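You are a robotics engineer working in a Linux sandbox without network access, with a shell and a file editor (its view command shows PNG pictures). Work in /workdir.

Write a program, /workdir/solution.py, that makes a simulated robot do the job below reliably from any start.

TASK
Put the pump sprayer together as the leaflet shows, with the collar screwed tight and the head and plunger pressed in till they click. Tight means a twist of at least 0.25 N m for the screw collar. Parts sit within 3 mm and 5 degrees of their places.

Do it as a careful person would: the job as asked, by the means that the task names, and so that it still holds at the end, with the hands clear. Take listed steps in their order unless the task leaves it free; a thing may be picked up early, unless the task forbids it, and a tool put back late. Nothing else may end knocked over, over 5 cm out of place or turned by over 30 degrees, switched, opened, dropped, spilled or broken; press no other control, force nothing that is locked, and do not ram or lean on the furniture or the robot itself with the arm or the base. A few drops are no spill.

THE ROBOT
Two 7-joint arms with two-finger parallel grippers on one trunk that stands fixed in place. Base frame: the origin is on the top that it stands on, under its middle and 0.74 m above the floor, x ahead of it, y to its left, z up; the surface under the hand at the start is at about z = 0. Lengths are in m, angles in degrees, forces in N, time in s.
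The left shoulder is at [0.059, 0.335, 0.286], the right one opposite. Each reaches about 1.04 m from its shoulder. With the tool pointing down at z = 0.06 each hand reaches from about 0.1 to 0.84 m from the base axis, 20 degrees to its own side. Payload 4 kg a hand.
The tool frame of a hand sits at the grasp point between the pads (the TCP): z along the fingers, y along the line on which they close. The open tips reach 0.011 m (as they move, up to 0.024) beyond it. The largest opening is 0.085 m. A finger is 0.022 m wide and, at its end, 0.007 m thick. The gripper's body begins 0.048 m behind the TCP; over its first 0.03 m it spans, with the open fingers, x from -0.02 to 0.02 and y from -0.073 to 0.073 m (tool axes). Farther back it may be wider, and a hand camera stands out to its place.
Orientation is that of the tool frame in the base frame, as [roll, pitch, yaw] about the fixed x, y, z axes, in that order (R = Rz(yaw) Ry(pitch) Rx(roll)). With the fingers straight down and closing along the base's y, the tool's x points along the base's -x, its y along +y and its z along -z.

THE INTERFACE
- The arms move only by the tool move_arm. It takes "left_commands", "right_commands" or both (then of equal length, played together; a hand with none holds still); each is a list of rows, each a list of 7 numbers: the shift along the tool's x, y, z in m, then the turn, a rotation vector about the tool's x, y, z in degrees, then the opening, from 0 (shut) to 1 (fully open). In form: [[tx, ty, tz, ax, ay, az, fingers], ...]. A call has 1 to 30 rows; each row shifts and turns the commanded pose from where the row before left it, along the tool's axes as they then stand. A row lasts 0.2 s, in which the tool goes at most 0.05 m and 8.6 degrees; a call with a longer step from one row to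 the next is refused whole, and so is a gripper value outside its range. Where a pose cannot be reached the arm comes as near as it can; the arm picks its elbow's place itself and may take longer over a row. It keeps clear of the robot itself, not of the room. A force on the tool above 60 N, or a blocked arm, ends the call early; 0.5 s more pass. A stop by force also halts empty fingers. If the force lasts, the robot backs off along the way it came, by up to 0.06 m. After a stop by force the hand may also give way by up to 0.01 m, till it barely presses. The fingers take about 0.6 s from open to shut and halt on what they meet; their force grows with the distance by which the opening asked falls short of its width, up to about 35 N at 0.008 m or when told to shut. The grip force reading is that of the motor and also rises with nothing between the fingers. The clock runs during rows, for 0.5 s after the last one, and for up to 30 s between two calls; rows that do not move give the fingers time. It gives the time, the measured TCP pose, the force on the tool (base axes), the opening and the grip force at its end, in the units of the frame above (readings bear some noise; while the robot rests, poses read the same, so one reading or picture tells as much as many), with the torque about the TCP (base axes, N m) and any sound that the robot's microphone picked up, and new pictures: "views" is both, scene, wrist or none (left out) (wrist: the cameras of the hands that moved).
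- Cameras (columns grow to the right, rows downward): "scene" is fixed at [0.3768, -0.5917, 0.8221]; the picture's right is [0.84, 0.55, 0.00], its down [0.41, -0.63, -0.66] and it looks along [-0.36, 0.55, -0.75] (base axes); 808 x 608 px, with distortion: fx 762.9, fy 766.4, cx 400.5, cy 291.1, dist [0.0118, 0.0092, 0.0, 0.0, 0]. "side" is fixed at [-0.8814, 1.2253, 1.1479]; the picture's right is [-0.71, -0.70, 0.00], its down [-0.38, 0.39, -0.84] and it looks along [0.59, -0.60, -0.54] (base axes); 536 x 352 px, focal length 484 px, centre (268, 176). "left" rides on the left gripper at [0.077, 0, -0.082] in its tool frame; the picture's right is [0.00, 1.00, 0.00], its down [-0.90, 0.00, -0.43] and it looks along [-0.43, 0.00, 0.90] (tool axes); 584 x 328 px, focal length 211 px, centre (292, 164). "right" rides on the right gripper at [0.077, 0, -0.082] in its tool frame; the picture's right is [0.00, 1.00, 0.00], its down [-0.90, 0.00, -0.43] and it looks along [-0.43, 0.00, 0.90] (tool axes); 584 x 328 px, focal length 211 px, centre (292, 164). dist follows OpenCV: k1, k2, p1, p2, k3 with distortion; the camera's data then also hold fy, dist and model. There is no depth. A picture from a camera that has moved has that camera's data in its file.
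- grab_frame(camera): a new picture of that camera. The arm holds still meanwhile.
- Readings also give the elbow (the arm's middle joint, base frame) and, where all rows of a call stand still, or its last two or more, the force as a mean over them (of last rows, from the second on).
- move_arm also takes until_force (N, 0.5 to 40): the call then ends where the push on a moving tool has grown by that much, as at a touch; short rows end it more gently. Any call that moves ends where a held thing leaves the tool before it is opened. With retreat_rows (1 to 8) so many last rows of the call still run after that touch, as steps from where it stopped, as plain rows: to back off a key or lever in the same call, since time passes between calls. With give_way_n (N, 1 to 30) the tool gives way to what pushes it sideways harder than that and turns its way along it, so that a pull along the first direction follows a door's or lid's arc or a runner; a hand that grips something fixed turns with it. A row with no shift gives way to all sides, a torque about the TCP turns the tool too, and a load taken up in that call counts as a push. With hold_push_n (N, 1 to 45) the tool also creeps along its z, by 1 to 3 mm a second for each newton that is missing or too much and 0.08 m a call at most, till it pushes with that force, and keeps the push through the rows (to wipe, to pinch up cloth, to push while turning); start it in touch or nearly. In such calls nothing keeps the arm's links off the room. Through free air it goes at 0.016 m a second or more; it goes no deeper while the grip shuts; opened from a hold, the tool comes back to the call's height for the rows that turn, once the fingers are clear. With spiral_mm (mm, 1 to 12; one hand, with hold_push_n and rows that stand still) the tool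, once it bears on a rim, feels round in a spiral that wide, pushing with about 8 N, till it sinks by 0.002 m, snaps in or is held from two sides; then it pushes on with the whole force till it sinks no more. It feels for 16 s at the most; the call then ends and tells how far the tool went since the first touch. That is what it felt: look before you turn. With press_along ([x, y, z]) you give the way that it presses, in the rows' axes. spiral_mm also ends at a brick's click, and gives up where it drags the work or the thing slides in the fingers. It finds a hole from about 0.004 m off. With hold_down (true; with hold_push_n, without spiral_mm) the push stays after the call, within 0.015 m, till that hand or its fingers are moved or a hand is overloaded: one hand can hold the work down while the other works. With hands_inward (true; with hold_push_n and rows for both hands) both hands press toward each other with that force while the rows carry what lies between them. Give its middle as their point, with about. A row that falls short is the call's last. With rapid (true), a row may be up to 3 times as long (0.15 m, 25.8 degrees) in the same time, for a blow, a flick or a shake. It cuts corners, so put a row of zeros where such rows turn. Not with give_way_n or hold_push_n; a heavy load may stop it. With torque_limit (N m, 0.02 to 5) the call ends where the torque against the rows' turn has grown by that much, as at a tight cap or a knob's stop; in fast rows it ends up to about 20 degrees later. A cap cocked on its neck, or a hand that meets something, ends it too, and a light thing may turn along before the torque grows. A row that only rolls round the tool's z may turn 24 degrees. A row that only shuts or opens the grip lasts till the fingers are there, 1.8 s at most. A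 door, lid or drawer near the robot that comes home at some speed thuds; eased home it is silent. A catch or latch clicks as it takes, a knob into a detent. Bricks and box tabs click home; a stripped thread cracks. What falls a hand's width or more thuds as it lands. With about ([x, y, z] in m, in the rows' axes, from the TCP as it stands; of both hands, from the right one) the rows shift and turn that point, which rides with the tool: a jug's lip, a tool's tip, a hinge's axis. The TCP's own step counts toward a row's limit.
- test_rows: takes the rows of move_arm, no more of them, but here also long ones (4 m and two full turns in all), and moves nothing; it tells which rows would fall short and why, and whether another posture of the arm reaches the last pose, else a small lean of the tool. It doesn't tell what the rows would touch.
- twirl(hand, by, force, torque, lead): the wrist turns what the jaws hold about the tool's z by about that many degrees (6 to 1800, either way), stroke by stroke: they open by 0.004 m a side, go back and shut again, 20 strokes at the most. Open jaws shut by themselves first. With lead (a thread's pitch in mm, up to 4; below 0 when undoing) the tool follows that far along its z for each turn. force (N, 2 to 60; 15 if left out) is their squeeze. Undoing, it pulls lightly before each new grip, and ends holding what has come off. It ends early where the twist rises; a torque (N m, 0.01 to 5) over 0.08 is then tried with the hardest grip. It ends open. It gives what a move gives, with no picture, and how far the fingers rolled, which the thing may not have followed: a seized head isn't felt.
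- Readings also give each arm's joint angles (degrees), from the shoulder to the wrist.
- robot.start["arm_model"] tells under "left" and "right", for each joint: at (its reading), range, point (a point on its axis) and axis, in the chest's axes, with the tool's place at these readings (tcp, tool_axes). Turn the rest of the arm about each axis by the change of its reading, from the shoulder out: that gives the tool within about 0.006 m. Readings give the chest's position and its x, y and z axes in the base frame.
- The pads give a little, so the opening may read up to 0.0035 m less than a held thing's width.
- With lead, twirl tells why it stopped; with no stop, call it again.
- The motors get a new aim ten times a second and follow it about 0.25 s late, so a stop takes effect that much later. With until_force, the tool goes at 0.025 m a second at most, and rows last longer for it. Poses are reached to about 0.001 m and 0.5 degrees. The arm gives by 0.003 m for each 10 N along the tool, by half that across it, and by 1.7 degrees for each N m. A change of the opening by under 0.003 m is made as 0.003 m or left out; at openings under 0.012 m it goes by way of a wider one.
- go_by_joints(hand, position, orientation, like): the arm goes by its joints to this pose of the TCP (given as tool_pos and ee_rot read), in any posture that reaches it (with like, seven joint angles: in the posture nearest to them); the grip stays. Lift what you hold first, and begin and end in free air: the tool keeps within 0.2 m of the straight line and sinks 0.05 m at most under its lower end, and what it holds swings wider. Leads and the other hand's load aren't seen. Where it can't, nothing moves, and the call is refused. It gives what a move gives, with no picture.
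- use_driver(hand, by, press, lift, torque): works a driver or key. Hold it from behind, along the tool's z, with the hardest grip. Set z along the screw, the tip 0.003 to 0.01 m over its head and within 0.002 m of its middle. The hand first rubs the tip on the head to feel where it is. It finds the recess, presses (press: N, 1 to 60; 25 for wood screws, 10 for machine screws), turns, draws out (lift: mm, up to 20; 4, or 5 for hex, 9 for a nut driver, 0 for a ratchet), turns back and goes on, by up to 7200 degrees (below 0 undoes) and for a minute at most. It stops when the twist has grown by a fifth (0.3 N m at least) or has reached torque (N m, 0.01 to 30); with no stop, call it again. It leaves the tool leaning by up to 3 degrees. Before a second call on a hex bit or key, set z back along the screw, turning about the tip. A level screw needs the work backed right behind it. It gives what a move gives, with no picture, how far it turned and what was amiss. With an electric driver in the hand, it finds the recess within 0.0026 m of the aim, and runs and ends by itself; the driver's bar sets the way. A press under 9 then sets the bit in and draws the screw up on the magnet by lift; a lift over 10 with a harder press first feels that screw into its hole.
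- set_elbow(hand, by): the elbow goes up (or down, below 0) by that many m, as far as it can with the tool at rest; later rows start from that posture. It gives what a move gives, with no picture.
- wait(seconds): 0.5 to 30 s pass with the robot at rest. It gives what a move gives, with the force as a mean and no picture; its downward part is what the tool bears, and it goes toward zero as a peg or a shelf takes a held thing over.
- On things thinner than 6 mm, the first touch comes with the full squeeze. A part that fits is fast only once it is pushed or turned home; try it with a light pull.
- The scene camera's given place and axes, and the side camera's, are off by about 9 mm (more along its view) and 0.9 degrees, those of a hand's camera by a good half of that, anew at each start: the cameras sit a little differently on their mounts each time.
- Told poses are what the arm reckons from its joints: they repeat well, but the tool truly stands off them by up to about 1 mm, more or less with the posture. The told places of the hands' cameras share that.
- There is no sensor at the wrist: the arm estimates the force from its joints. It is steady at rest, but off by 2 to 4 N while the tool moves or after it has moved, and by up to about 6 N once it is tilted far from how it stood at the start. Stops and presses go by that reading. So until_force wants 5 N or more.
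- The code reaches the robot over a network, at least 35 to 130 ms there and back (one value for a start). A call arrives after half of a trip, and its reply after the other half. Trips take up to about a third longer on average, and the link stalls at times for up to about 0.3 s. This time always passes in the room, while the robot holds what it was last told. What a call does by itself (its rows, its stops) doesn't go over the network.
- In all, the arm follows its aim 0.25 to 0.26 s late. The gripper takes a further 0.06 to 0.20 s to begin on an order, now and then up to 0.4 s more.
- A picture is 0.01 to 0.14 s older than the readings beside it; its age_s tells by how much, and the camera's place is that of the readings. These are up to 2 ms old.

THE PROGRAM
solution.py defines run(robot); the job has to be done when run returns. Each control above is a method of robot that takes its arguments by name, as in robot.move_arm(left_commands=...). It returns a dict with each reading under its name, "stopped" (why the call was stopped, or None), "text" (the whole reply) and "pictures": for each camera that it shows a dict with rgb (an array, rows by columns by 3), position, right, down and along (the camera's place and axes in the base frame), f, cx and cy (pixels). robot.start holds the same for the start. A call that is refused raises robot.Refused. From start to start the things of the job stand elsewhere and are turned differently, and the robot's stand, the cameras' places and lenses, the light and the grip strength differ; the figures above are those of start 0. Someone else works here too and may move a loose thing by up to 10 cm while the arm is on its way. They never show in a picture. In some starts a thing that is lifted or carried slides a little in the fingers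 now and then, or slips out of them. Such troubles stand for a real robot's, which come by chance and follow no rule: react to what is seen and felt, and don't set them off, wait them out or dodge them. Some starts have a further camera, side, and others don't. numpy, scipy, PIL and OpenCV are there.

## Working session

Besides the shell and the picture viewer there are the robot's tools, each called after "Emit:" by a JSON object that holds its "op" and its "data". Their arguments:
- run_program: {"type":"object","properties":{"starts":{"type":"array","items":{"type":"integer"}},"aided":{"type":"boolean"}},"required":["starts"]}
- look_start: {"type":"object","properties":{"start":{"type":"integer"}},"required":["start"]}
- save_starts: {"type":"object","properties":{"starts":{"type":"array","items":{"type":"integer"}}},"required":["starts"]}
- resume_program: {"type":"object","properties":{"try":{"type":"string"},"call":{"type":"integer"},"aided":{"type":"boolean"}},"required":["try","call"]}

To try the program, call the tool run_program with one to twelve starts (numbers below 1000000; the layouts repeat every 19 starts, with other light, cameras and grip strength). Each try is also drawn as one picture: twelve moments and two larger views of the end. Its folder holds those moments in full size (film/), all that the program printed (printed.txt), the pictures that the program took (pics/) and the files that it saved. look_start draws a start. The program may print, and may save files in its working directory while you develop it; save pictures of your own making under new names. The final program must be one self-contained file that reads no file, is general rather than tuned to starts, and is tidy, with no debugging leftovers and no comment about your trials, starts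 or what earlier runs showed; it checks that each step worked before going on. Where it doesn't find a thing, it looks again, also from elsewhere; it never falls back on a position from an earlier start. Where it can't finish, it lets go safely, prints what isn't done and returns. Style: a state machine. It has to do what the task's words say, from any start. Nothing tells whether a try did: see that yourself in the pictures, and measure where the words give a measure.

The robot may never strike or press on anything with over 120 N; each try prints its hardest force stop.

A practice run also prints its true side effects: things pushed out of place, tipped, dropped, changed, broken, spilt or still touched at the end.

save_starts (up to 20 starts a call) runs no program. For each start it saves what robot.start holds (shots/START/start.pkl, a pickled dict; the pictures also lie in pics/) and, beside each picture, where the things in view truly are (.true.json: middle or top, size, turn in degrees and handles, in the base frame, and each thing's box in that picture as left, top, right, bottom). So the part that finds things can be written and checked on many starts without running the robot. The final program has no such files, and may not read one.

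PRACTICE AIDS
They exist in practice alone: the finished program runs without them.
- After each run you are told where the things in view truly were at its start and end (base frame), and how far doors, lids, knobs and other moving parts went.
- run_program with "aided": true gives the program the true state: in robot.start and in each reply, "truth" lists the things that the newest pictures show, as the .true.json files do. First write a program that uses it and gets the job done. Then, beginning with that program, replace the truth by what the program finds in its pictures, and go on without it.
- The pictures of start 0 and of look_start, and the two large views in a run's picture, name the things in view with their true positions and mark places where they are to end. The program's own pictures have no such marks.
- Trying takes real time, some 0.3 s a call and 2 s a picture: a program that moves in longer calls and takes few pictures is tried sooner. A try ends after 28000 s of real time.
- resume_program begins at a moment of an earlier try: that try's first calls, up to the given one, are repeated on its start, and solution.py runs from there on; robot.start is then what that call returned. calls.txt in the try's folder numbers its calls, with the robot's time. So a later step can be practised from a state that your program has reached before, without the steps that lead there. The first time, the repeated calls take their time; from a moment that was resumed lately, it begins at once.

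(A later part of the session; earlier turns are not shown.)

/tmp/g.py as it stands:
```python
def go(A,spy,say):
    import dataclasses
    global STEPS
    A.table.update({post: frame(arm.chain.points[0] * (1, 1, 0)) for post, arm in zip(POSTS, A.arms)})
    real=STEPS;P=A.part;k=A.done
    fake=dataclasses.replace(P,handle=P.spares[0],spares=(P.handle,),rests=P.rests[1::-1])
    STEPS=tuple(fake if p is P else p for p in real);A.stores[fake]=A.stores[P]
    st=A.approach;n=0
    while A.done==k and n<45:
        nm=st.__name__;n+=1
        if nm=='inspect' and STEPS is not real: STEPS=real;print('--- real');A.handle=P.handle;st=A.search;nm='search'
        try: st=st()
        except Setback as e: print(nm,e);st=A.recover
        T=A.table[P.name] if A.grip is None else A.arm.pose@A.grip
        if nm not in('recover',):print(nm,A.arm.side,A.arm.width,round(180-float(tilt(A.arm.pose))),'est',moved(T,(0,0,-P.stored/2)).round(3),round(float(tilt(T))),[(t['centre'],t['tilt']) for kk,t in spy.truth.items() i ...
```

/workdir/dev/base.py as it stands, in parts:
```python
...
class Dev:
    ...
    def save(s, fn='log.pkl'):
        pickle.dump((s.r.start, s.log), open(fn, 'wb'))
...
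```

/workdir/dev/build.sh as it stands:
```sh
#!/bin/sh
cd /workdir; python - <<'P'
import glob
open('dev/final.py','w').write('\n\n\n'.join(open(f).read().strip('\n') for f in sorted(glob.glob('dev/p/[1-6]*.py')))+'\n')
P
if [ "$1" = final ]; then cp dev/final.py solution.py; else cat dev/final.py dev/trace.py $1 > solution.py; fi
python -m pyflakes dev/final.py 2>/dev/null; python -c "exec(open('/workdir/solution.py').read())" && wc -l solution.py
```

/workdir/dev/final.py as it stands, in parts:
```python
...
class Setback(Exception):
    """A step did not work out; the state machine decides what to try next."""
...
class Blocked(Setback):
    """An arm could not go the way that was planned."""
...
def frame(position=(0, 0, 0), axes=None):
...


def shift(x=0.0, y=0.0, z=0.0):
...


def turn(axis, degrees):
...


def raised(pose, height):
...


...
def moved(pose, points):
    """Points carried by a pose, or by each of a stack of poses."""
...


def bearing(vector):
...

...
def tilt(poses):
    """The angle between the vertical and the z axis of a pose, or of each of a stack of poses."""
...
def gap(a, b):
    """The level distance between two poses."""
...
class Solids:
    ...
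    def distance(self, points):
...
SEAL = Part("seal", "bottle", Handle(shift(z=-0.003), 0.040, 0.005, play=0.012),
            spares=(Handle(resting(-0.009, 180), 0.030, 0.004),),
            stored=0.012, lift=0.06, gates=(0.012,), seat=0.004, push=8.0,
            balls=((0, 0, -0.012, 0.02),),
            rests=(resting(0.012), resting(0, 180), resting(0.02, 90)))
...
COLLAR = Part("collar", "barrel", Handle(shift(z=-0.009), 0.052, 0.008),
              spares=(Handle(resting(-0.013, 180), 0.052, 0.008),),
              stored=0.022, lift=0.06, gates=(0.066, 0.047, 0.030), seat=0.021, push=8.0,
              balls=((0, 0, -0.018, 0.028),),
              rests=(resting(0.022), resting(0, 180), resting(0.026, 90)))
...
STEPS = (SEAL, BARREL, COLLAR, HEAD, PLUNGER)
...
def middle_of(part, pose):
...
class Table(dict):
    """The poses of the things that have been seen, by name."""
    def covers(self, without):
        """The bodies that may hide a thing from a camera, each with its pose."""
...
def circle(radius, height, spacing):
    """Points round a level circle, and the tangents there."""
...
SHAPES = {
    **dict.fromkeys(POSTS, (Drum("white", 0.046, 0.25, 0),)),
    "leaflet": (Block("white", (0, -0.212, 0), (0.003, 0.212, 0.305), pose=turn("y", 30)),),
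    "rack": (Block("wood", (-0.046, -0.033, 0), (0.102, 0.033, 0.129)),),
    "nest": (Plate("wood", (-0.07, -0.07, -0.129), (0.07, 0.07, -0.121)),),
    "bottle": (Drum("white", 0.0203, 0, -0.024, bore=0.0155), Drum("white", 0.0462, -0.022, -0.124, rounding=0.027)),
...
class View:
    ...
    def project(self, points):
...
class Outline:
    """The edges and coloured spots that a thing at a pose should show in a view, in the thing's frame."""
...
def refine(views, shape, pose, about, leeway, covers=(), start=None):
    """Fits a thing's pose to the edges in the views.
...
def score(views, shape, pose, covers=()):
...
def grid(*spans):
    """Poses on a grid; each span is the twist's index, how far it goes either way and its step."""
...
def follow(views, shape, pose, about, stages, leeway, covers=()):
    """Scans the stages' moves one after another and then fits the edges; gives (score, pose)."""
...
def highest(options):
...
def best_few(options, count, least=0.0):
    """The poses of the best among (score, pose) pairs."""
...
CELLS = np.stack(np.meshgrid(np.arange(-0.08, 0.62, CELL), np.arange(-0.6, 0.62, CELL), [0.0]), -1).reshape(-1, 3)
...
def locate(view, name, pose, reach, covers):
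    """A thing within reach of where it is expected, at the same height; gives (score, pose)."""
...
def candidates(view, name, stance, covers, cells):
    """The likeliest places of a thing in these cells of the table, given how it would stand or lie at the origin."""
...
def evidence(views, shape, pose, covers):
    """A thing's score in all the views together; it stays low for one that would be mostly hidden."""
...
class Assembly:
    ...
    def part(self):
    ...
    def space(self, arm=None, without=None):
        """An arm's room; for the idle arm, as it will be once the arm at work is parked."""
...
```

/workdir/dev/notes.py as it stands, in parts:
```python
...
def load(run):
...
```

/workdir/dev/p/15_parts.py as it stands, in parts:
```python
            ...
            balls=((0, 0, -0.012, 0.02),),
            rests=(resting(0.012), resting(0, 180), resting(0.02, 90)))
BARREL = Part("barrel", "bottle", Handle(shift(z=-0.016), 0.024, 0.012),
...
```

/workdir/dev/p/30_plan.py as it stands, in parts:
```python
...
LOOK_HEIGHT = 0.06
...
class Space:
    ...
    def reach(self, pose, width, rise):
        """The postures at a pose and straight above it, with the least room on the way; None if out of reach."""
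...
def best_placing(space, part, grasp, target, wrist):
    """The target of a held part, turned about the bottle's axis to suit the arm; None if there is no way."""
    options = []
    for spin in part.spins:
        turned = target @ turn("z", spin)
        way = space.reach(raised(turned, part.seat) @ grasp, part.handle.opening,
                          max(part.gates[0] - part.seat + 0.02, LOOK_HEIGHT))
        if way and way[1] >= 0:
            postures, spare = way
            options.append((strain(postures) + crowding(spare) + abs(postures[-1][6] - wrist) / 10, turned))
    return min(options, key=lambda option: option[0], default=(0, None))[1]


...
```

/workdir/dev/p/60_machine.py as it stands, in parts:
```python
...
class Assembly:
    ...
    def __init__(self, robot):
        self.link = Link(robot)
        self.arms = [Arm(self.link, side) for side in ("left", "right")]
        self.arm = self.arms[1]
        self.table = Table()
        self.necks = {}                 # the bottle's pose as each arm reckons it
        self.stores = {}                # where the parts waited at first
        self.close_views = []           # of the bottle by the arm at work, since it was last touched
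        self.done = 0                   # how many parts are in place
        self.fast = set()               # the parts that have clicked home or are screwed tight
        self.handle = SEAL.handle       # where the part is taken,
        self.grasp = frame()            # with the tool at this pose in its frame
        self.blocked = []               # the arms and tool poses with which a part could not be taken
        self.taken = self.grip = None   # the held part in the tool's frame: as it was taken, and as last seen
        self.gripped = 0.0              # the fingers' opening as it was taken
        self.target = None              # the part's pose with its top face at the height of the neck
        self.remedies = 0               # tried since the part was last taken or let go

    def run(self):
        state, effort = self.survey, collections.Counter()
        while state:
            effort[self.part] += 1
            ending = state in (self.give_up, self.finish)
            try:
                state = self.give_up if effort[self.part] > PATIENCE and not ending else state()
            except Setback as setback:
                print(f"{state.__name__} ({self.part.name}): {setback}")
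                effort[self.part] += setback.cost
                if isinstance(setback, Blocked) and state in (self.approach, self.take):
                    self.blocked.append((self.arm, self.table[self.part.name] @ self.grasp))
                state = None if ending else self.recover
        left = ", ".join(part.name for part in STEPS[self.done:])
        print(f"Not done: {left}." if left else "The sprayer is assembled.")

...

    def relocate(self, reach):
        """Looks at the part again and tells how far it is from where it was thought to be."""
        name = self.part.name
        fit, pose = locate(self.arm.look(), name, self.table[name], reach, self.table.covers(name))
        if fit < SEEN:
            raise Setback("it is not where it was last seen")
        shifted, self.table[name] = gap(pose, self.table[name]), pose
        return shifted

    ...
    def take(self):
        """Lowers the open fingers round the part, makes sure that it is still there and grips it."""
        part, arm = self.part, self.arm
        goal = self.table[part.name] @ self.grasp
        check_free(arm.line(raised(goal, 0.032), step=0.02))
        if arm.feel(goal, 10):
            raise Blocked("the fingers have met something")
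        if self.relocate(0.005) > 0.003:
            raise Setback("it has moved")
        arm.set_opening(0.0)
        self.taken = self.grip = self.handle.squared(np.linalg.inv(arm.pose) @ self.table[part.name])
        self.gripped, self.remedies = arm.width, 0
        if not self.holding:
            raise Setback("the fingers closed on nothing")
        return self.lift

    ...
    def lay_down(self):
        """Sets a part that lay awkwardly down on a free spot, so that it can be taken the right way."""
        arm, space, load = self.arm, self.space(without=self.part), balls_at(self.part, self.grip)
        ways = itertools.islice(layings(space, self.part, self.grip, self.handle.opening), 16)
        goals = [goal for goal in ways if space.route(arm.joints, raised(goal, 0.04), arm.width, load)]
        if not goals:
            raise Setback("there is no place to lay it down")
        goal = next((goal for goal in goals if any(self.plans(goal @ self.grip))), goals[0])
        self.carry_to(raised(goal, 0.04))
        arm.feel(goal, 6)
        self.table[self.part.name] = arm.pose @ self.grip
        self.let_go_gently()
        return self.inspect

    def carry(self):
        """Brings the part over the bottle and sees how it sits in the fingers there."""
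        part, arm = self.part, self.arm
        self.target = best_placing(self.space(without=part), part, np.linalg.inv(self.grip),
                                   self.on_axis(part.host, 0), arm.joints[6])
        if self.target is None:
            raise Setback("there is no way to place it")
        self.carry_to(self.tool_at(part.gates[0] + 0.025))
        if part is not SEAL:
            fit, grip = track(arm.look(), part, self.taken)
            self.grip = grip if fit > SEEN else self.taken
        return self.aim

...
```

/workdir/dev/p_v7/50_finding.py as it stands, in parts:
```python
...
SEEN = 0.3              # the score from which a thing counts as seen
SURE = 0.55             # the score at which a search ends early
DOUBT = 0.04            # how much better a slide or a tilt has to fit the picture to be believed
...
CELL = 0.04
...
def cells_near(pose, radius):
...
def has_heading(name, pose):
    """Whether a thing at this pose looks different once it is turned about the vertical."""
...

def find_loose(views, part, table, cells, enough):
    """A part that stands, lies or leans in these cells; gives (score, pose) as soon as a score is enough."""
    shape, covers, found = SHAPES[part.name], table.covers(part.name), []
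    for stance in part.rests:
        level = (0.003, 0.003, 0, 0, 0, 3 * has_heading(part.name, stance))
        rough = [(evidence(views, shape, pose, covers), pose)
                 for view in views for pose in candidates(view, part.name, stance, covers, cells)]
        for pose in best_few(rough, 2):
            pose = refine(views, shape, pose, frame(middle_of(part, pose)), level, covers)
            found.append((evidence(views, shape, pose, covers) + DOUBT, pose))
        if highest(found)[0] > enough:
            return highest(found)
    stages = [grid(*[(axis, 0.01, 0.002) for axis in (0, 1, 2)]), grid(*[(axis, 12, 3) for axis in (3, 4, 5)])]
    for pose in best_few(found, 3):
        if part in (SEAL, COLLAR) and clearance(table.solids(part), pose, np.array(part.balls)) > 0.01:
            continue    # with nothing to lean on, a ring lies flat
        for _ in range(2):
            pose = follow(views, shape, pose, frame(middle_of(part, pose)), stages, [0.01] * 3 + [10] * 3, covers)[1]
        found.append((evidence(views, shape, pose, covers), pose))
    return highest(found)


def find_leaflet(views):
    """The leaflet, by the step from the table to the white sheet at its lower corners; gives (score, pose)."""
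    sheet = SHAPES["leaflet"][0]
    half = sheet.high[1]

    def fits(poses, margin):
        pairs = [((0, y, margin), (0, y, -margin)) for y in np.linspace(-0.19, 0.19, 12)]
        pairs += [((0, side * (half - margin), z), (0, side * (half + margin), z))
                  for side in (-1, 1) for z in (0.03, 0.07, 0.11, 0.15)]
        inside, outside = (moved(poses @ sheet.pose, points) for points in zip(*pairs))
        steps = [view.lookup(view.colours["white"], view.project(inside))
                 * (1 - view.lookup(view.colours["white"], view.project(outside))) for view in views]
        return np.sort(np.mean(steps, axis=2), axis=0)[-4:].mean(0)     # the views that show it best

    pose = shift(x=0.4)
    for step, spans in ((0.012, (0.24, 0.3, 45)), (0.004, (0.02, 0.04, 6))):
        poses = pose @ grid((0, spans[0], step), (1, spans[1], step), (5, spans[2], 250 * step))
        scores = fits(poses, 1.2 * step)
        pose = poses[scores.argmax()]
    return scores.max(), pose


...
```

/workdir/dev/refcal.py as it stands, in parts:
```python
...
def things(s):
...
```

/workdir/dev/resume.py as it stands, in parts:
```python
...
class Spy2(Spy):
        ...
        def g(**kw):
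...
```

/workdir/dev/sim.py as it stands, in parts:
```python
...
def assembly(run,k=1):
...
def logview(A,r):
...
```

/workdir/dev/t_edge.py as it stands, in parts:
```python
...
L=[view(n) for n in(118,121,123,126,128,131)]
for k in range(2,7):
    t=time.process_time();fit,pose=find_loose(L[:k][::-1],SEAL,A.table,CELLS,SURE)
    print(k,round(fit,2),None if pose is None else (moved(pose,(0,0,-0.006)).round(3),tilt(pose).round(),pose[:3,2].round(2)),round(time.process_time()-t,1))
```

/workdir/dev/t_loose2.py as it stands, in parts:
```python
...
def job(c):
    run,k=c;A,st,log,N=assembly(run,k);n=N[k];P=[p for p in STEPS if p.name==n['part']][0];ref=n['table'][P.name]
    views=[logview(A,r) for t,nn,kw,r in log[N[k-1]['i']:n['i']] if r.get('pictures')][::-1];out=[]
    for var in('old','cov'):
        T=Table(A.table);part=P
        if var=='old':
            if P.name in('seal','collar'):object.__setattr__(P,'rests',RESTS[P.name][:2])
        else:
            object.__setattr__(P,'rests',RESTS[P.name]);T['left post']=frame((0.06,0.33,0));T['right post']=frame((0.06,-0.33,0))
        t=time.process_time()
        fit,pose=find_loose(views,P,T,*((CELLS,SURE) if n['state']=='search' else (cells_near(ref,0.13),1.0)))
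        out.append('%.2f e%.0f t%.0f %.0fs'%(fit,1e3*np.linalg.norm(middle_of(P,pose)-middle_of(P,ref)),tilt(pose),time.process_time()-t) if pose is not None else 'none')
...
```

```bash
cd /workdir; export OMP_NUM_THREADS=1; python - <<'E'
s=open('dev/p/30_plan.py').read()
s=s.replace('''        way = space.reach(raised(turned, part.seat) @ grasp, part.handle.opening,
                          max(part.gates[0] - part.seat + 0.02, LOOK_HEIGHT))
''','''        way = space.reach(raised(turned, part.seat) @ grasp, part.handle.opening, part.gates[0] - part.seat + 0.07)
''')
open('dev/p/30_plan.py','w').write(s)
E
dev/build.sh; time timeout 570 python dev/t_carry.py 280
```

```text
1835 solution.py
[(('barrel', 'NOROUTE'), 1), (('barrel', 'lay'), 31), (('barrel', 'none'), 2), (('barrel', 'ok'), 43), (('barrel', 'via'), 3), (('collar', 'lay'), 10), (('collar', 'none'), 1), (('collar', 'ok'), 29), (('head', 'lay'), 26), (('head', 'none'), 3), (('head', 'ok'), 11), (('plunger', 'lay'), 24), (('plunger', 'none'), 4), (('plunger', 'ok'), 51), (('plunger', 'via'), 1), (('seal', 'lay'), 13), (('seal', 'none'), 3), (('seal', 'ok'), 23), (('seal', 'via'), 1)]
[(7, 'barrel', 'none', [0.16, 0.27]), (19, 'seal', 'none', [0.16, 0.17]), (89, 'seal', 'none', [0.33, 0.18]), (110, 'seal', 'none', [0.14, 0.27]), (134, 'plunger', 'none', [0.16, 0.22]), (179, 'head', 'none', [0.17, 0.31]), (189, 'barrel', 'none', [0.27, 0.33]), (221, 'head', 'none', [0.16, 0.3]), (232, 'plunger', 'none', [0.15, 0.21]), (255, 'plunger', 'none', [0.25, 0.34]), (263, 'head', 'none', [0.09, -0.25]), (272, 'collar', 'none', [0.14, 0.32]), (274, 'plunger', 'none', [0.26, 0.12]), (275, 'barrel', 'NOROUTE', [0.38, 0.22])]
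real	5m22.641s
user	8m18.386s
sys	0m39.487s
```

```bash
cd /workdir; export OMP_NUM_THREADS=1; python - <<'E'
s=open('dev/p/60_machine.py').read()
s=s.replace('''                if isinstance(setback, Blocked) and state in (self.approach, self.take):
''','''                with_grasp = state in (self.approach, self.take) or (state == self.errand and self.holding)
                if isinstance(setback, Blocked) and with_grasp:
''')
s=s.replace('raise Setback("there is no place to lay it down")','raise Blocked("there is no place to lay it down")')
s=s.replace('raise Setback("there is no way to place it")','raise Blocked("there is no way to place it")')
s=s.replace("with which a part could not be taken","with which a part could not be taken or carried")
open('dev/p/60_machine.py','w').write(s)
s=open('/tmp/g.py').read()
s=s.replace("    real=STEPS;","    A.done=2;A.taken=None;A.handle=COLLAR.handle\n    real=STEPS;").replace("n<45","n<30")
open('/tmp/g2.py','w').write(s)
E
python dev/resume.py 067_start714 93 /tmp/g2.py
```

```text
1873 solution.py
```

Emit:
{"op": "resume_program", "data": {"try": "067_start714", "call": 93, "aided": true}}

```text
start 714: the program ran to its end; ended at 883 s after 159 calls; force stops 0; side effects: none; picture: runs/082_start714/film.png
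truly, at the start (base frame, m): neck seal middle [0.168, 0.168, 0.006], turned -108.0 degrees; pump barrel middle [0.23, 0.27, 0.092], turned -90.0 degrees; screw collar middle [0.129, -0.101, 0.011], turned -94.0 degrees; sprayer head middle [0.25, -0.248, 0.025], turned -90.0 degrees; pump plunger middle [0.23, 0.21, 0.099], turned -90.0 degrees; sprayer leaflet middle [0.404, -0.103, 0.133], turned -90.0 degrees; sprayer bottle middle [0.21, 0.0, 0.069], turned -90.0 degrees
truly, at the end (base frame, m): neck seal middle [0.209, -0.001, 0.127], turned -123.0 degrees; pump barrel middle [0.21, -0.001, 0.095], turned -90.0 degrees; screw collar middle [0.362, 0.18, 0.027], turned 172.0 degrees; sprayer head middle [0.25, -0.248, 0.025], turned -90.0 degrees; pump plunger middle [0.23, 0.21, 0.099], turned -90.0 degrees; sprayer bottle middle [0.21, 0.0, 0.069], turned -90.0 degrees; sprayer leaflet middle [0.404, -0.103, 0.133], turned -90.0 degrees
approach left 0.0745 40 est [ 0.129 -0.102  0.011] 0 [([0.129, -0.101, 0.011], 0)]
take it is not where it was last seen
take left 0.0745 40 est [ 0.129 -0.102  0.011] 0 [([0.129, -0.101, 0.011], 0)]
search left 0.085 0 est [ 0.13  -0.1    0.011] 0 [([0.129, -0.101, 0.011], 0)]
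approach left 0.0745 40 est [ 0.129 -0.102  0.011] 0 [([0.129, -0.101, 0.011], 0)]
take it is not where it was last seen
take left 0.0745 40 est [ 0.129 -0.102  0.011] 0 [([0.129, -0.101, 0.011], 0)]
search left 0.085 0 est [ 0.13  -0.1    0.011] 0 [([0.129, -0.101, 0.011], 0)]
approach left 0.0745 40 est [ 0.129 -0.102  0.011] 0 [([0.129, -0.101, 0.011], 0)]
take it is not where it was last seen
take left 0.0745 40 est [ 0.129 -0.102  0.011] 0 [([0.129, -0.101, 0.011], 0)]
search left 0.085 0 est [ 0.13  -0.1    0.011] 0 [([0.129, -0.101, 0.011], 0)]
approach left 0.0745 40 est [ 0.129 -0.102  0.011] 0 [([0.129, -0.101, 0.011], 0)]
take it is not where it was last seen
take left 0.0745 40 est [ 0.129 -0.102  0.011] 0 [([0.129, -0.101, 0.011], 0)]
search left 0.085 0 est [ 0.13  -0.1    0.011] 0 [([0.129, -0.101, 0.011], 0)]
approach left 0.0745 40 est [ 0.129 -0.102  0.011] 0 [([0.129, -0.101, 0.011], 0)]
take it is not where it was last seen
take left 0.0745 40 est [ 0.129 -0.102  0.011] 0 [([0.129, -0.101, 0.011], 0)]
search left 0.085 0 est [ 0.13  -0.1    0.011] 0 [([0.129, -0.101, 0.011], 0)]
approach left 0.0745 40 est [ 0.129 -0.102  0.011] 0 [([0.129, -0.101, 0.011], 0)]
take it is not where it was last seen
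take left 0.0745 40 est [ 0.129 -0.102  0.011] 0 [([0.129, -0.101, 0.011], 0)]
search left 0.085 0 est [ 0.13  -0.1    0.011] 0 [([0.129, -0.101, 0.011], 0)]
approach left 0.0745 40 est [ 0.129 -0.102  0.011] 0 [([0.129, -0.101, 0.011], 0)]
take left 0.0526 40 est [ 0.129 -0.103  0.011] 0 [([0.129, -0.101, 0.011], 0)]
lift left 0.0526 40 est [ 0.129 -0.103  0.071] 0 [([0.129, -0.101, 0.071], 0)]
lay_down left 0.0729 60 est [0.361 0.186 0.03 ] 100 [([0.362, 0.18, 0.027], 90)]
--- real
search left 0.085 0 est [ 0.297  0.012 -0.019] 86 [([0.362, 0.18, 0.027], 90)]
inspect it is not where it seemed to be
inspect left 0.085 0 est [ 0.297  0.012 -0.019] 86 [([0.362, 0.18, 0.027], 90)]
```

```bash
cd /workdir; export OMP_NUM_THREADS=1; cat > /tmp/t.py <<'E'
exec(open('/workdir/dev/sim.py').read())
from PIL import Image
np.set_printoptions(suppress=True,precision=3,linewidth=150)
A,st,log,N=assembly('067_start714')
st2,log2,N2=load('082_start714')
ims=[]
def pics(k):return [r for t,n,kw,r in log2[(N2[k-1]['i'] if k else 0):N2[k]['i']] if r.get('pictures')]
def draw(r,pose,T):
    v=logview(A,r);p=list(r['pictures'].values())[0];im=cv2.imdecode(np.frombuffer(p['png'],np.uint8),1);im=cv2.resize(im,None,fx=1.0,fy=1.0)
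    o=Outline(v,SHAPES['collar'],pose,T.covers('collar'))
    for x,y in v.project(moved(pose,o.points)):cv2.circle(im,(int(round(x)),int(round(y))),0,(255,0,255),-1)
    ims.append(im);return v,len(o.points),score([v],SHAPES['collar'],pose,T.covers('collar'))
for k,n in enumerate(N2):
    if n['state']=='take':
        T=Table(n['table']);v=logview(A,pics(k)[0]);print('take',round(locate(v,'collar',T['collar'],0.005,T.covers('collar'))[0],2),end=' ')
        if k<2:print(draw(pics(k)[0],T['collar'],T)[1:])
k=[i for i,n in enumerate(N2) if n['state']=='search'][-1];T=Table(N2[k]['table']);true=N2[k-1]['table']['collar'];print(true)
for r in pics(k)[:5]:print(draw(r,true,T)[1:])
while len(ims)%3:ims.append(ims[0]*0)
Image.fromarray(np.vstack([np.hstack(ims[i:i+3]) for i in range(0,len(ims),3)])).save('v/a.png')
E
python /tmp/t.py
```

```text
take 0.27 (171, np.float64(0.28701481223106384))
take 0.26 take 0.26 take 0.27 take 0.28 take 0.28 take 0.31 [[ 0.964  0.23   0.132  0.363]
 [-0.084 -0.208  0.974  0.197]
 [ 0.252 -0.951 -0.181  0.028]
 [ 0.     0.     0.     1.   ]]
(183, np.float64(0.09170542657375336))
(207, np.float64(0.1353994458913803))
(200, np.float64(0.10963206738233566))
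(56, np.float64(0.21031130850315094))
(218, np.float64(0.2065088450908661))
```

View /workdir/v/a.png

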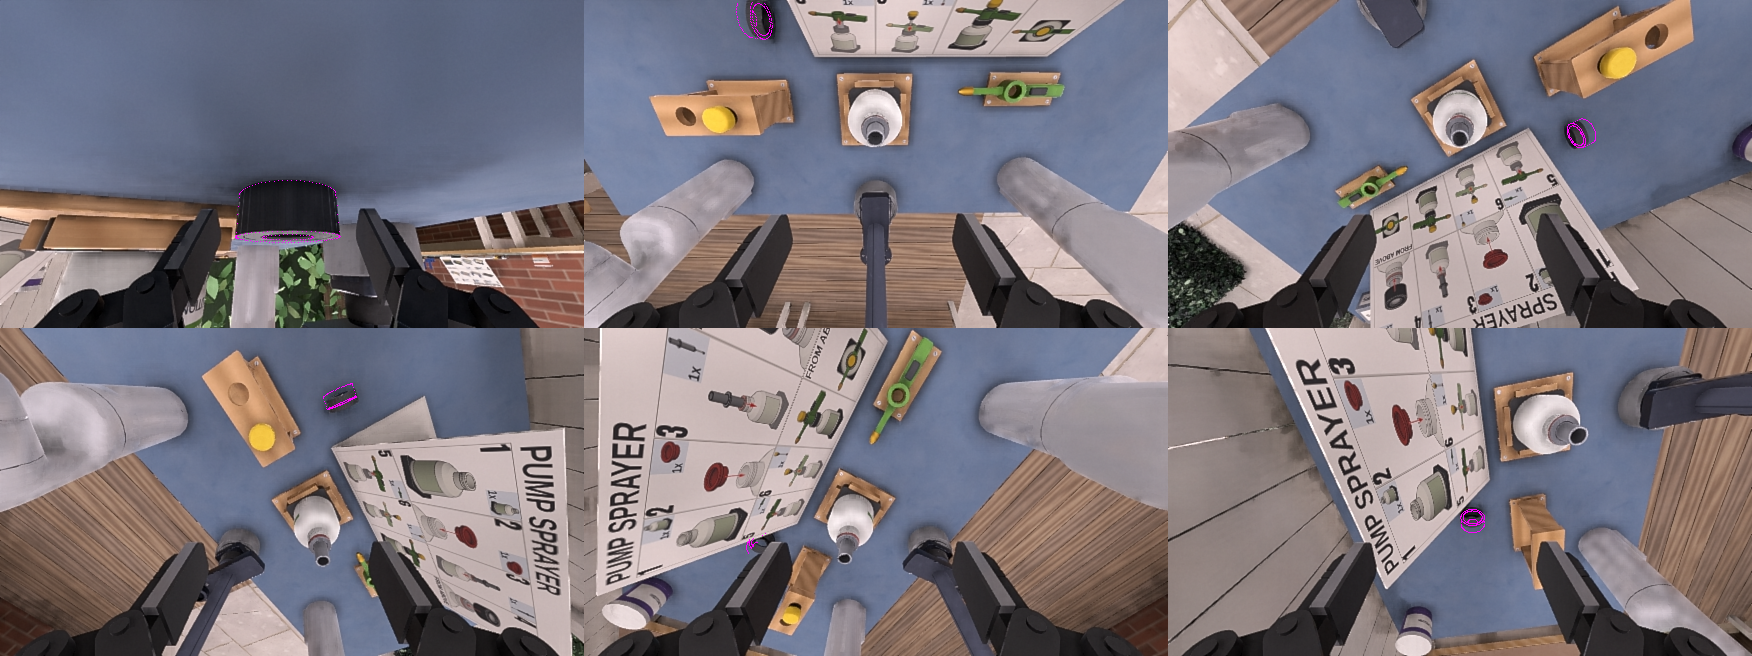

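```bash
cd /workdir; export OMP_NUM_THREADS=1; cat > /tmp/t.py <<'E'
exec(open('/workdir/dev/sim.py').read())
np.set_printoptions(suppress=True,precision=3,linewidth=150)
A,st,log,N=assembly('067_start714')
st2,log2,N2=load('082_start714')
def pics(k):return [r for t,n,kw,r in log2[(N2[k-1]['i'] if k else 0):N2[k]['i']] if r.get('pictures')]
k=[i for i,n in enumerate(N2) if n['state']=='search'][-1];T=Table(N2[k]['table']);print(N2[k]['scores']);cov=T.covers('collar');sh=SHAPES['collar']
V=[logview(A,r) for r in pics(k)]
true=frame((0.362,0.18,0.026))@turn('z',82)@turn('y',90)@shift(z=0.011)
true=follow(V,sh,true,frame(middle_of(COLLAR,true)),[grid((0,0.006,0.001),(1,0.006,0.001),(5,12,3))],(0.003,0.003,0,0,0,3),cov)[1]
print(true,evidence(V,sh,true,cov),[round(score([v],sh,true,cov),2) for v in V])
for i,v in enumerate(V):
  print(i,[(middle_of(COLLAR,p)[:2].round(2).tolist(),round(bearing(p[:3,2])),round(evidence(V,sh,p,cov),2)) for p in candidates(v,'collar',COLLAR.rests[2],cov,CELLS)])
for s in COLLAR.rests[:2]:
  print(sorted([(round(evidence(V,sh,p,cov),2),middle_of(COLLAR,p)[:2].round(2).tolist()) for v in V for p in candidates(v,'collar',s,cov,CELLS)])[-3:])
E
python /tmp/t.py | sed 's/np.float64//g'
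```

```text
[('sighting', 0.1), ('find_loose', 0.41), ('sighting', 0.07), ('find_loose', 0.47), ('sighting', 0.12), ('find_loose', 0.52), ('sighting', 0.12), ('find_loose', 0.47), ('sighting', 0.04), ('find_loose', 0.5)]
[[ 0.    -0.991  0.134  0.363]
 [ 0.     0.134  0.991  0.189]
 [-1.     0.     0.     0.026]
 [ 0.     0.     0.     1.   ]] 0.7547215243638941 [(0.91), (0.9), (0.51), (0.39), (0.93), (0.69)]
0 [([0.29, -0.23], 0, (0.34)), ([0.3, 0.01], -180, (0.43)), ([0.29, -0.03], 0, (0.43)), ([0.29, 0.02], 0, (0.42))]
1 [([0.54, -0.54], -144, (0.1)), ([0.19, 0.02], 92, (0.21)), ([0.19, 0.25], -4, (0.25)), ([0.19, 0.21], -10, (0.26))]
2 [([0.29, -0.01], 0, (0.41)), ([0.3, -0.02], 177, (0.42)), ([0.29, 0.03], 5, (0.35)), ([0.3, 0.03], -175, (0.41))]
3 [([0.28, -0.03], -2, (0.27)), ([0.29, -0.26], 0, (0.3)), ([0.28, -0.04], -1, (0.26)), ([0.29, -0.26], 0, (0.3))]
4 [([0.29, 0.01], 0, (0.32)), ([0.31, 0.0], 180, (0.37)), ([0.31, -0.01], -179, (0.35)), ([0.31, -0.03], -179, (0.35))]
5 [([0.31, -0.25], -180, (0.3)), ([0.31, -0.01], -177, (0.42)), ([0.31, -0.03], 180, (0.36)), ([0.31, 0.02], 179, (0.35))]
[((0.34), [0.36, 0.19]), ((0.38), [0.36, 0.18]), ((0.38), [0.36, 0.18])]
[((0.34), [0.36, 0.18]), ((0.35), [0.36, 0.18]), ((0.35), [0.36, 0.18])]
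```

```bash
cd /workdir; export OMP_NUM_THREADS=1; python - <<'E'
s=open('dev/p/50_finding.py').read()
s=s.replace('''        rough = [(evidence(views, shape, pose, covers), pose)
                 for view in views for pose in candidates(view, part.name, stance, covers, cells)]
''','''        areas = [cells, *(cells_near(pose, CELL) for pose in best_few(found, 2) if ring)]
        rough = [(evidence(views, shape, pose, covers), pose) for view, area in itertools.product(views, areas)
                 for pose in candidates(view, part.name, stance, covers, area)]
''')
s=s.replace("    shape, covers, found = SHAPES[part.name], table.covers(part.name), []\n","    shape, covers, ring, found = SHAPES[part.name], table.covers(part.name), part in (SEAL, COLLAR), []\n")
s=s.replace("if part in (SEAL, COLLAR) and clearance","if ring and clearance").replace("with nothing to lean on, a ring lies flat","it has nothing to lean on")
open('dev/p/50_finding.py','w').write(s)
s=open('dev/p/60_machine.py').read()
s=s.replace("def relocate(self, reach):","def relocate(self, reach, least=SEEN):").replace('''        if fit < SEEN:
            raise Setback("it is not where it was last seen")''','''        if fit < least:
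            raise Setback("it is not where it was last seen")''')
s=s.replace("        if self.relocate(0.005) > 0.003:\n","        if self.relocate(0.005, SEEN / 2) > 0.003:     # from so low, little of it may show\n")
open('dev/p/60_machine.py','w').write(s)
s=open('/tmp/t.py').read()
s=s[:s.index('true=')]+'''
for k in range(2,7):
    t=time.process_time();fit,pose=find_loose(V[:k][::-1],COLLAR,T,CELLS,SURE)
    print(k,round(fit,2),middle_of(COLLAR,pose),tilt(pose).round(),pose[:3,2].round(2),round(time.process_time()-t,1))
'''
open('/tmp/t.py','w').write(s)
open('/tmp/t2.py','w').write('''exec(open('/workdir/dev/sim.py').read())
for f in sorted(glob.glob('/workdir/runs/0[5-7]*/notes.pkl')):
    run=f.split('/')[3];N=pickle.load(open(f,'rb'))
    if not N or N[0]['state']!='survey':continue
    for k,n in enumerate(N):
        if n['state']=='take' and n['err'] and 'last seen' in n['err']:
            A,st,log,N=assembly(run,k);v=[logview(A,r) for t,nn,kw,r in log[N[k-1]['i']:n['i']] if r.get('pictures')][0];p=n['part']
            print(run,p,round(locate(v,p,A.table[p],0.005,A.table.covers(p))[0],2),round(gap(A.table[p],N[min(k+2,len(N)-1)]['table'][p]),3))
''')
E
dev/build.sh; python /tmp/t.py & python dev/t_edge.py | sed 's/np.float64//g;s/array//g' > /tmp/e.txt; wait; cat /tmp/e.txt; python /tmp/t2.py
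```

```text
1837 solution.py
[('sighting', 0.1), ('find_loose', 0.41), ('sighting', 0.07), ('find_loose', 0.47), ('sighting', 0.12), ('find_loose', 0.52), ('sighting', 0.12), ('find_loose', 0.47), ('sighting', 0.04), ('find_loose', 0.5)]
2 0.8 [0.361 0.171 0.026] 90.0 [0.11 0.99 0.  ] 10.1
3 0.74 [0.361 0.171 0.026] 90.0 [0.12 0.99 0.  ] 15.6
4 0.72 [0.36  0.171 0.026] 90.0 [0.11 0.99 0.  ] 22.4
5 0.8 [0.361 0.171 0.026] 90.0 [0.12 0.99 0.  ] 29.9
6 0.8 [0.361 0.171 0.026] 90.0 [0.13 0.99 0.  ] 33.9
2 0.41 (([0.024, 0.281, 0.02 ]), (90.0), ([0.91, 0.42, 0.  ])) 2.5
3 0.37 (([0.023, 0.282, 0.02 ]), (90.0), ([0.91, 0.41, 0.  ])) 3.8
4 0.39 (([0.028, 0.286, 0.02 ]), (90.0), ([-0.92, -0.39,  0.  ])) 6.7
5 0.4 (([0.029, 0.285, 0.02 ]), (90.0), ([-0.92, -0.39,  0.  ])) 9.2
6 0.4 (([0.029, 0.285, 0.02 ]), (90.0), ([-0.92, -0.39,  0.  ])) 9.2
051_start504 collar 0.06 0.045
054_start612 collar 0.03 0.088
054_start621 seal 0.0 0.075
066_start711 seal 0.0 0.064
067_start713 seal 0.0 0.087
067_start722 seal 0.0 0.069
067_start723 collar 0.01 0.089
074_start808 seal 0.0 0.085
```

```bash
cd /workdir; export OMP_NUM_THREADS=1; sed -i 's/resting(0, 180), resting(0.02, 90)))/resting(0, 180), resting(0.019, 110), resting(0.02, 70)))/' dev/p/15_parts.py; dev/build.sh; python dev/t_edge.py | sed 's/np.float64//g;s/array//g' & sed -i 's/RESTS\[P.name\]\[:2\])/RESTS[P.name][:2])/; s/0\[4-7\]\*/0[5-7]*/' dev/t_loose2.py; timeout 300 python dev/t_loose2.py seal,collar > /tmp/o.txt; wait; grep '<<<\|ins' /tmp/o.txt; wc -l /tmp/o.txt; python dev/resume.py 067_start714 93 /tmp/g2.py
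```

```text
1837 solution.py
2 0.34 (([0.023, 0.284, 0.018]), (70.0), ([-0.91, -0.22,  0.34])) 3.1
3 0.48 (([0.023, 0.282, 0.021]), (110.0), ([ 0.7 ,  0.63, -0.34])) 5.2
4 0.51 (([0.023, 0.281, 0.021]), (110.0), ([ 0.7 ,  0.63, -0.34])) 9.2
5 0.52 (([0.023, 0.281, 0.021]), (110.0), ([ 0.69,  0.64, -0.34])) 13.7
6 0.52 (([0.023, 0.281, 0.021]), (110.0), ([ 0.69,  0.64, -0.34])) 13.3
54.619 seal ins t24 0.67 e0 t24 4s | 0.67 e0 t24 15s
67.719 seal ins t19 0.88 e0 t19 4s | 0.88 e0 t19 15s
22 /tmp/o.txt
1874 solution.py
```

Emit:
{"op": "resume_program", "data": {"try": "067_start714", "call": 93, "aided": true}}

```text
start 714: the program ran to its end; ended at 722 s after 105 calls; force stops 0; side effects: none; picture: runs/083_start714/film.png
truly, at the start (base frame, m): neck seal middle [0.168, 0.168, 0.006], turned -108.0 degrees; pump barrel middle [0.23, 0.27, 0.092], turned -90.0 degrees; screw collar middle [0.129, -0.101, 0.011], turned -94.0 degrees; sprayer head middle [0.25, -0.248, 0.025], turned -90.0 degrees; pump plunger middle [0.23, 0.21, 0.099], turned -90.0 degrees; sprayer leaflet middle [0.404, -0.103, 0.133], turned -90.0 degrees; sprayer bottle middle [0.21, 0.0, 0.069], turned -90.0 degrees
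truly, at the end (base frame, m): pump barrel middle [0.21, -0.001, 0.095], turned -89.0 degrees; screw collar middle [0.21, 0.0, 0.13], turned 171.0 degrees; sprayer head middle [0.25, -0.248, 0.025], turned -90.0 degrees; pump plunger middle [0.23, 0.21, 0.099], turned -90.0 degrees; sprayer bottle middle [0.21, 0.0, 0.069], turned -89.0 degrees; sprayer leaflet middle [0.404, -0.103, 0.133], turned -90.0 degrees
approach left 0.0745 40 est [ 0.129 -0.102  0.011] 0 [([0.129, -0.101, 0.011], 0)]
take left 0.0526 40 est [ 0.129 -0.102  0.011] 0 [([0.129, -0.101, 0.011], 0)]
lift left 0.0526 40 est [ 0.129 -0.102  0.071] 0 [([0.129, -0.1, 0.071], 0)]
lay_down left 0.0729 60 est [0.361 0.187 0.03 ] 100 [([0.355, 0.181, 0.027], 90)]
--- real
search left 0.085 0 est [0.354 0.179 0.026] 90 [([0.355, 0.181, 0.027], 90)]
inspect left 0.085 0 est [0.248 0.17  0.026] 90 [([0.355, 0.181, 0.027], 90)]
approach there is no way to take it
approach left 0.085 0 est [0.248 0.17  0.026] 90 [([0.355, 0.181, 0.027], 90)]
search left 0.085 0 est [0.354 0.178 0.026] 90 [([0.355, 0.181, 0.027], 90)]
inspect left 0.085 0 est [0.357 0.18  0.026] 90 [([0.355, 0.181, 0.027], 90)]
approach left 0.0745 45 est [0.357 0.181 0.026] 90 [([0.355, 0.181, 0.027], 90)]
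take left 0.0526 45 est [0.357 0.18  0.026] 90 [([0.356, 0.181, 0.027], 90)]
lift left 0.0526 45 est [0.357 0.18  0.086] 90 [([0.355, 0.181, 0.086], 90)]
carry left 0.0526 45 est [ 0.21  -0.002  0.21 ] 0 [([0.21, -0.001, 0.21], 1)]
aim left 0.0526 45 est [ 0.211 -0.003  0.188] 0 [([0.21, -0.002, 0.188], 1)]
fit left 0.0741 45 est [ 0.211 -0.001  0.138] 0 [([0.21, 0.0, 0.139], 0)]
check left 0.0846 0 est [ 0.211 -0.002  0.138] 0 [([0.21, 0.0, 0.139], 0)]
tighten left 0.0745 1 est [ 0.211 -0.002  0.138] 0 [([0.21, 0.0, 0.13], 0)]
check left 0.085 0 est [ 0.211 -0.002  0.129] 0 [([0.21, 0.0, 0.13], 0)]
```

```bash
cd /workdir; export OMP_NUM_THREADS=1; python - <<'E'
s=open('dev/p/50_finding.py').read()
a=s.index('def find_loose');b=s.index('def find_leaflet')
s=s[:a]+'''def find_loose(views, part, table, cells, enough):
    """A part that stands, lies or leans in these cells; gives (score, pose) as soon as a score is enough."""
    shape, covers, solids, found = SHAPES[part.name], table.covers(part.name), table.solids(part), []
    ring = part in (SEAL, COLLAR)

    def room(pose):
        """How far a ring's middle is from the other things."""
        return solids.distance(moved(pose, [(0, 0, -part.stored / 2)]))[0]

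    for stance in part.rests:
        level = (0.003, 0.003, 0, 0, 0, 3 * has_heading(part.name, stance))
        areas = [cells, *(cells_near(pose, CELL) for pose in best_few(found, 2) if ring)]
        rough = [(evidence(views, shape, pose, covers), pose) for view, area in itertools.product(views, areas)
                 for pose in candidates(view, part.name, stance, covers, area)
                 if not ring or room(pose) > part.stored / 3]
        for pose in best_few(rough, 2):
            pose = refine(views, shape, pose, frame(middle_of(part, pose)), level, covers)
            found.append((evidence(views, shape, pose, covers) + DOUBT, pose))
        if highest(found)[0] > enough:
            return highest(found)
    stages = [grid(*[(axis, 0.01, 0.002) for axis in (0, 1, 2)]), grid(*[(axis, 12, 3) for axis in (3, 4, 5)])]
    for pose in best_few(found, 3):
        if ring and room(pose) > 0.8 * part.handle.width:
            continue    # it has nothing to lean on
        for _ in range(2):
            pose = follow(views, shape, pose, frame(middle_of(part, pose)), stages, [0.01] * 3 + [10] * 3, covers)[1]
        found.append((evidence(views, shape, pose, covers), pose))
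    return highest(found)


'''+s[b:]
open('dev/p/50_finding.py','w').write(s)
open('/tmp/t.py','w').write('''exec(open('/workdir/dev/sim.py').read())
np.set_printoptions(suppress=True,precision=3,linewidth=150)
A,st,log,N=assembly('067_start714')
st2,log2,N2=load('083_start714')
def pics(k):return [r for t,n,kw,r in log2[(N2[k-1]['i'] if k else 0):N2[k]['i']] if r.get('pictures')]
for k,n in enumerate(N2):
  if n['state']=='inspect':
    T=Table(N2[k-1]['table']);V=[logview(A,r) for r in pics(k)];t=time.process_time()
    fit,pose=find_loose(V,COLLAR,T,cells_near(frame(middle_of(COLLAR,T['collar'])),0.13),1.0)
    print(n['scores'],round(fit,2),middle_of(COLLAR,pose),tilt(pose).round(),round(time.process_time()-t,1),'prior',round(evidence(V,SHAPES['collar'],T['collar'],T.covers('collar')),2))
''')
E
dev/build.sh; python /tmp/t.py & python dev/t_edge.py | sed 's/np.float64//g;s/array//g' >/tmp/e.txt; wait; cat /tmp/e.txt; timeout 300 python dev/t_loose2.py seal,collar > /tmp/o.txt; cut -c1-80 /tmp/o.txt
```

```text
1844 solution.py
[('find_loose', 0.36)] 0.28 [0.355 0.18  0.004] 0.0 13.5 prior 0.41
[('find_loose', 0.75)] 0.75 [0.356 0.173 0.026] 90.0 12.3 prior 0.42
2 0.34 (([0.023, 0.284, 0.018]), (70.0), ([-0.91, -0.22,  0.34])) 3.3
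3 0.48 (([0.023, 0.282, 0.021]), (110.0), ([ 0.7 ,  0.63, -0.34])) 5.6
4 0.51 (([0.023, 0.281, 0.021]), (110.0), ([ 0.7 ,  0.63, -0.34])) 9.0
5 0.52 (([0.023, 0.281, 0.021]), (110.0), ([ 0.69,  0.64, -0.34])) 12.0
6 0.52 (([0.023, 0.281, 0.021]), (110.0), ([ 0.69,  0.64, -0.34])) 11.3
21
51.502 seal sea t0 0.80 e0 t0 0s | 0.80 e0 t0 0s
51.504 collar sea t0 0.74 e0 t0 3s | 0.74 e0 t0 3s
51.505 collar sea t0 0.71 e0 t0 3s | 0.71 e0 t0 3s
53.610 seal sea t0 0.70 e0 t0 0s | 0.70 e0 t0 0s
53.610 seal sea t0 0.69 e0 t0 0s | 0.69 e0 t0 0s
53.610 seal sea t0 0.69 e0 t0 0s | 0.69 e0 t0 0s
54.612 collar sea t0 0.74 e0 t0 3s | 0.74 e0 t0 3s
54.618 collar sea t0 0.78 e0 t0 3s | 0.78 e0 t0 3s
54.619 seal sea t0 0.63 e0 t0 0s | 0.63 e0 t0 0s
54.619 seal ins t24 0.67 e0 t24 4s | 0.67 e0 t24 15s
54.621 seal sea t0 0.77 e0 t0 0s | 0.77 e0 t0 0s
66.709 collar sea t0 0.82 e0 t0 3s | 0.82 e0 t0 3s
66.711 seal sea t0 0.77 e0 t0 0s | 0.77 e0 t0 0s
67.713 seal sea t0 0.90 e0 t0 0s | 0.90 e0 t0 0s
67.715 seal sea t0 0.89 e0 t0 1s | 0.89 e0 t0 1s
67.718 collar sea t0 0.72 e0 t0 3s | 0.72 e0 t0 3s
67.719 seal sea t0 0.59 e0 t0 0s | 0.59 e0 t0 0s
67.719 seal ins t19 0.88 e0 t19 4s | 0.88 e0 t19 15s
67.722 seal sea t0 0.80 e0 t0 0s | 0.80 e0 t0 0s
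67.723 collar sea t0 0.80 e0 t0 3s | 0.80 e0 t0 3s
74.808 seal sea t0 0.75 e0 t0 0s | 0.75 e0 t0 0s
```

```bash
cd /workdir; dev/build.sh final; awk 'length>120{print FILENAME": "FNR}' solution.py; cp -r dev/p dev/p_v8; cp solution.py dev/final_v8.py; diff dev/final_v7.py solution.py
```

```text
1794 solution.py
286c286
<             rests=(resting(0.012), resting(0, 180)))
---
>             rests=(resting(0.012), resting(0, 180), resting(0.019, 110), resting(0.02, 70)))
299c299
<               rests=(resting(0.022), resting(0, 180)))
---
>               rests=(resting(0.022), resting(0, 180), resting(0.026, 90)))
459a460
> POSTS = ("left post", "right post")         # on which the arms stand
488a490,491
>         for name in self.keys() & POSTS:
>             solids.box(self[name], (0, 0, 0), (0, 0, 0.15), 0.046)
640,641c643
<         way = space.reach(raised(turned, part.seat) @ grasp, part.handle.opening,
<                           max(part.gates[0] - part.seat + 0.02, LOOK_HEIGHT))
---
>         way = space.reach(raised(turned, part.seat) @ grasp, part.handle.opening, part.gates[0] - part.seat + 0.07)
823a826
>     **dict.fromkeys(POSTS, (Drum("white", 0.046, 0.25, 0),)),
1154c1157,1163
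<     shape, covers, found = SHAPES[part.name], table.covers(part.name), []
---
>     shape, covers, solids, found = SHAPES[part.name], table.covers(part.name), table.solids(part), []
>     ring = part in (SEAL, COLLAR)
> 
>     def room(pose):
>         """How far a ring's middle is from the other things."""
>         return solids.distance(moved(pose, [(0, 0, -part.stored / 2)]))[0]
> 
1157,1158c1166,1169
<         rough = [(evidence(views, shape, pose, covers), pose)
<                  for view in views for pose in candidates(view, part.name, stance, covers, cells)]
---
>         areas = [cells, *(cells_near(pose, CELL) for pose in best_few(found, 2) if ring)]
>         rough = [(evidence(views, shape, pose, covers), pose) for view, area in itertools.product(views, areas)
>                  for pose in candidates(view, part.name, stance, covers, area)
>                  if not ring or room(pose) > part.stored / 3]
1166,1167c1177,1178
<         if part in (SEAL, COLLAR) and clearance(table.solids(part), pose, np.array(part.balls)) > 0.01:
<             continue    # with nothing to lean on, a ring lies flat
---
>         if ring and room(pose) > 0.8 * part.handle.width:
>             continue    # it has nothing to lean on
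1296c1307
<         self.blocked = []               # the arms and tool poses with which a part could not be taken
---
>         self.blocked = []               # the arms and tool poses with which a part could not be taken or carried
1312c1323,1324
<                 if isinstance(setback, Blocked) and state in (self.approach, self.take):
---
>                 with_grasp = state in (self.approach, self.take) or (state == self.errand and self.holding)
>                 if isinstance(setback, Blocked) and with_grasp:
1408c1420
<     def relocate(self, reach):
---
>     def relocate(self, reach, least=SEEN):
1412c1424
<         if fit < SEEN:
---
>         if fit < least:
1468a1481
>         table.update({post: frame(arm.chain.points[0] * (1, 1, 0)) for post, arm in zip(POSTS, self.arms)})
1552c1565
<         if self.relocate(0.005) > 0.003:
---
>         if self.relocate(0.005, SEEN / 2) > 0.003:     # from so low, little of it may show
1580c1593
<             raise Setback("there is no place to lay it down")
---
>             raise Blocked("there is no place to lay it down")
1594c1607
<             raise Setback("there is no way to place it")
---
>             raise Blocked("there is no way to place it")
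```

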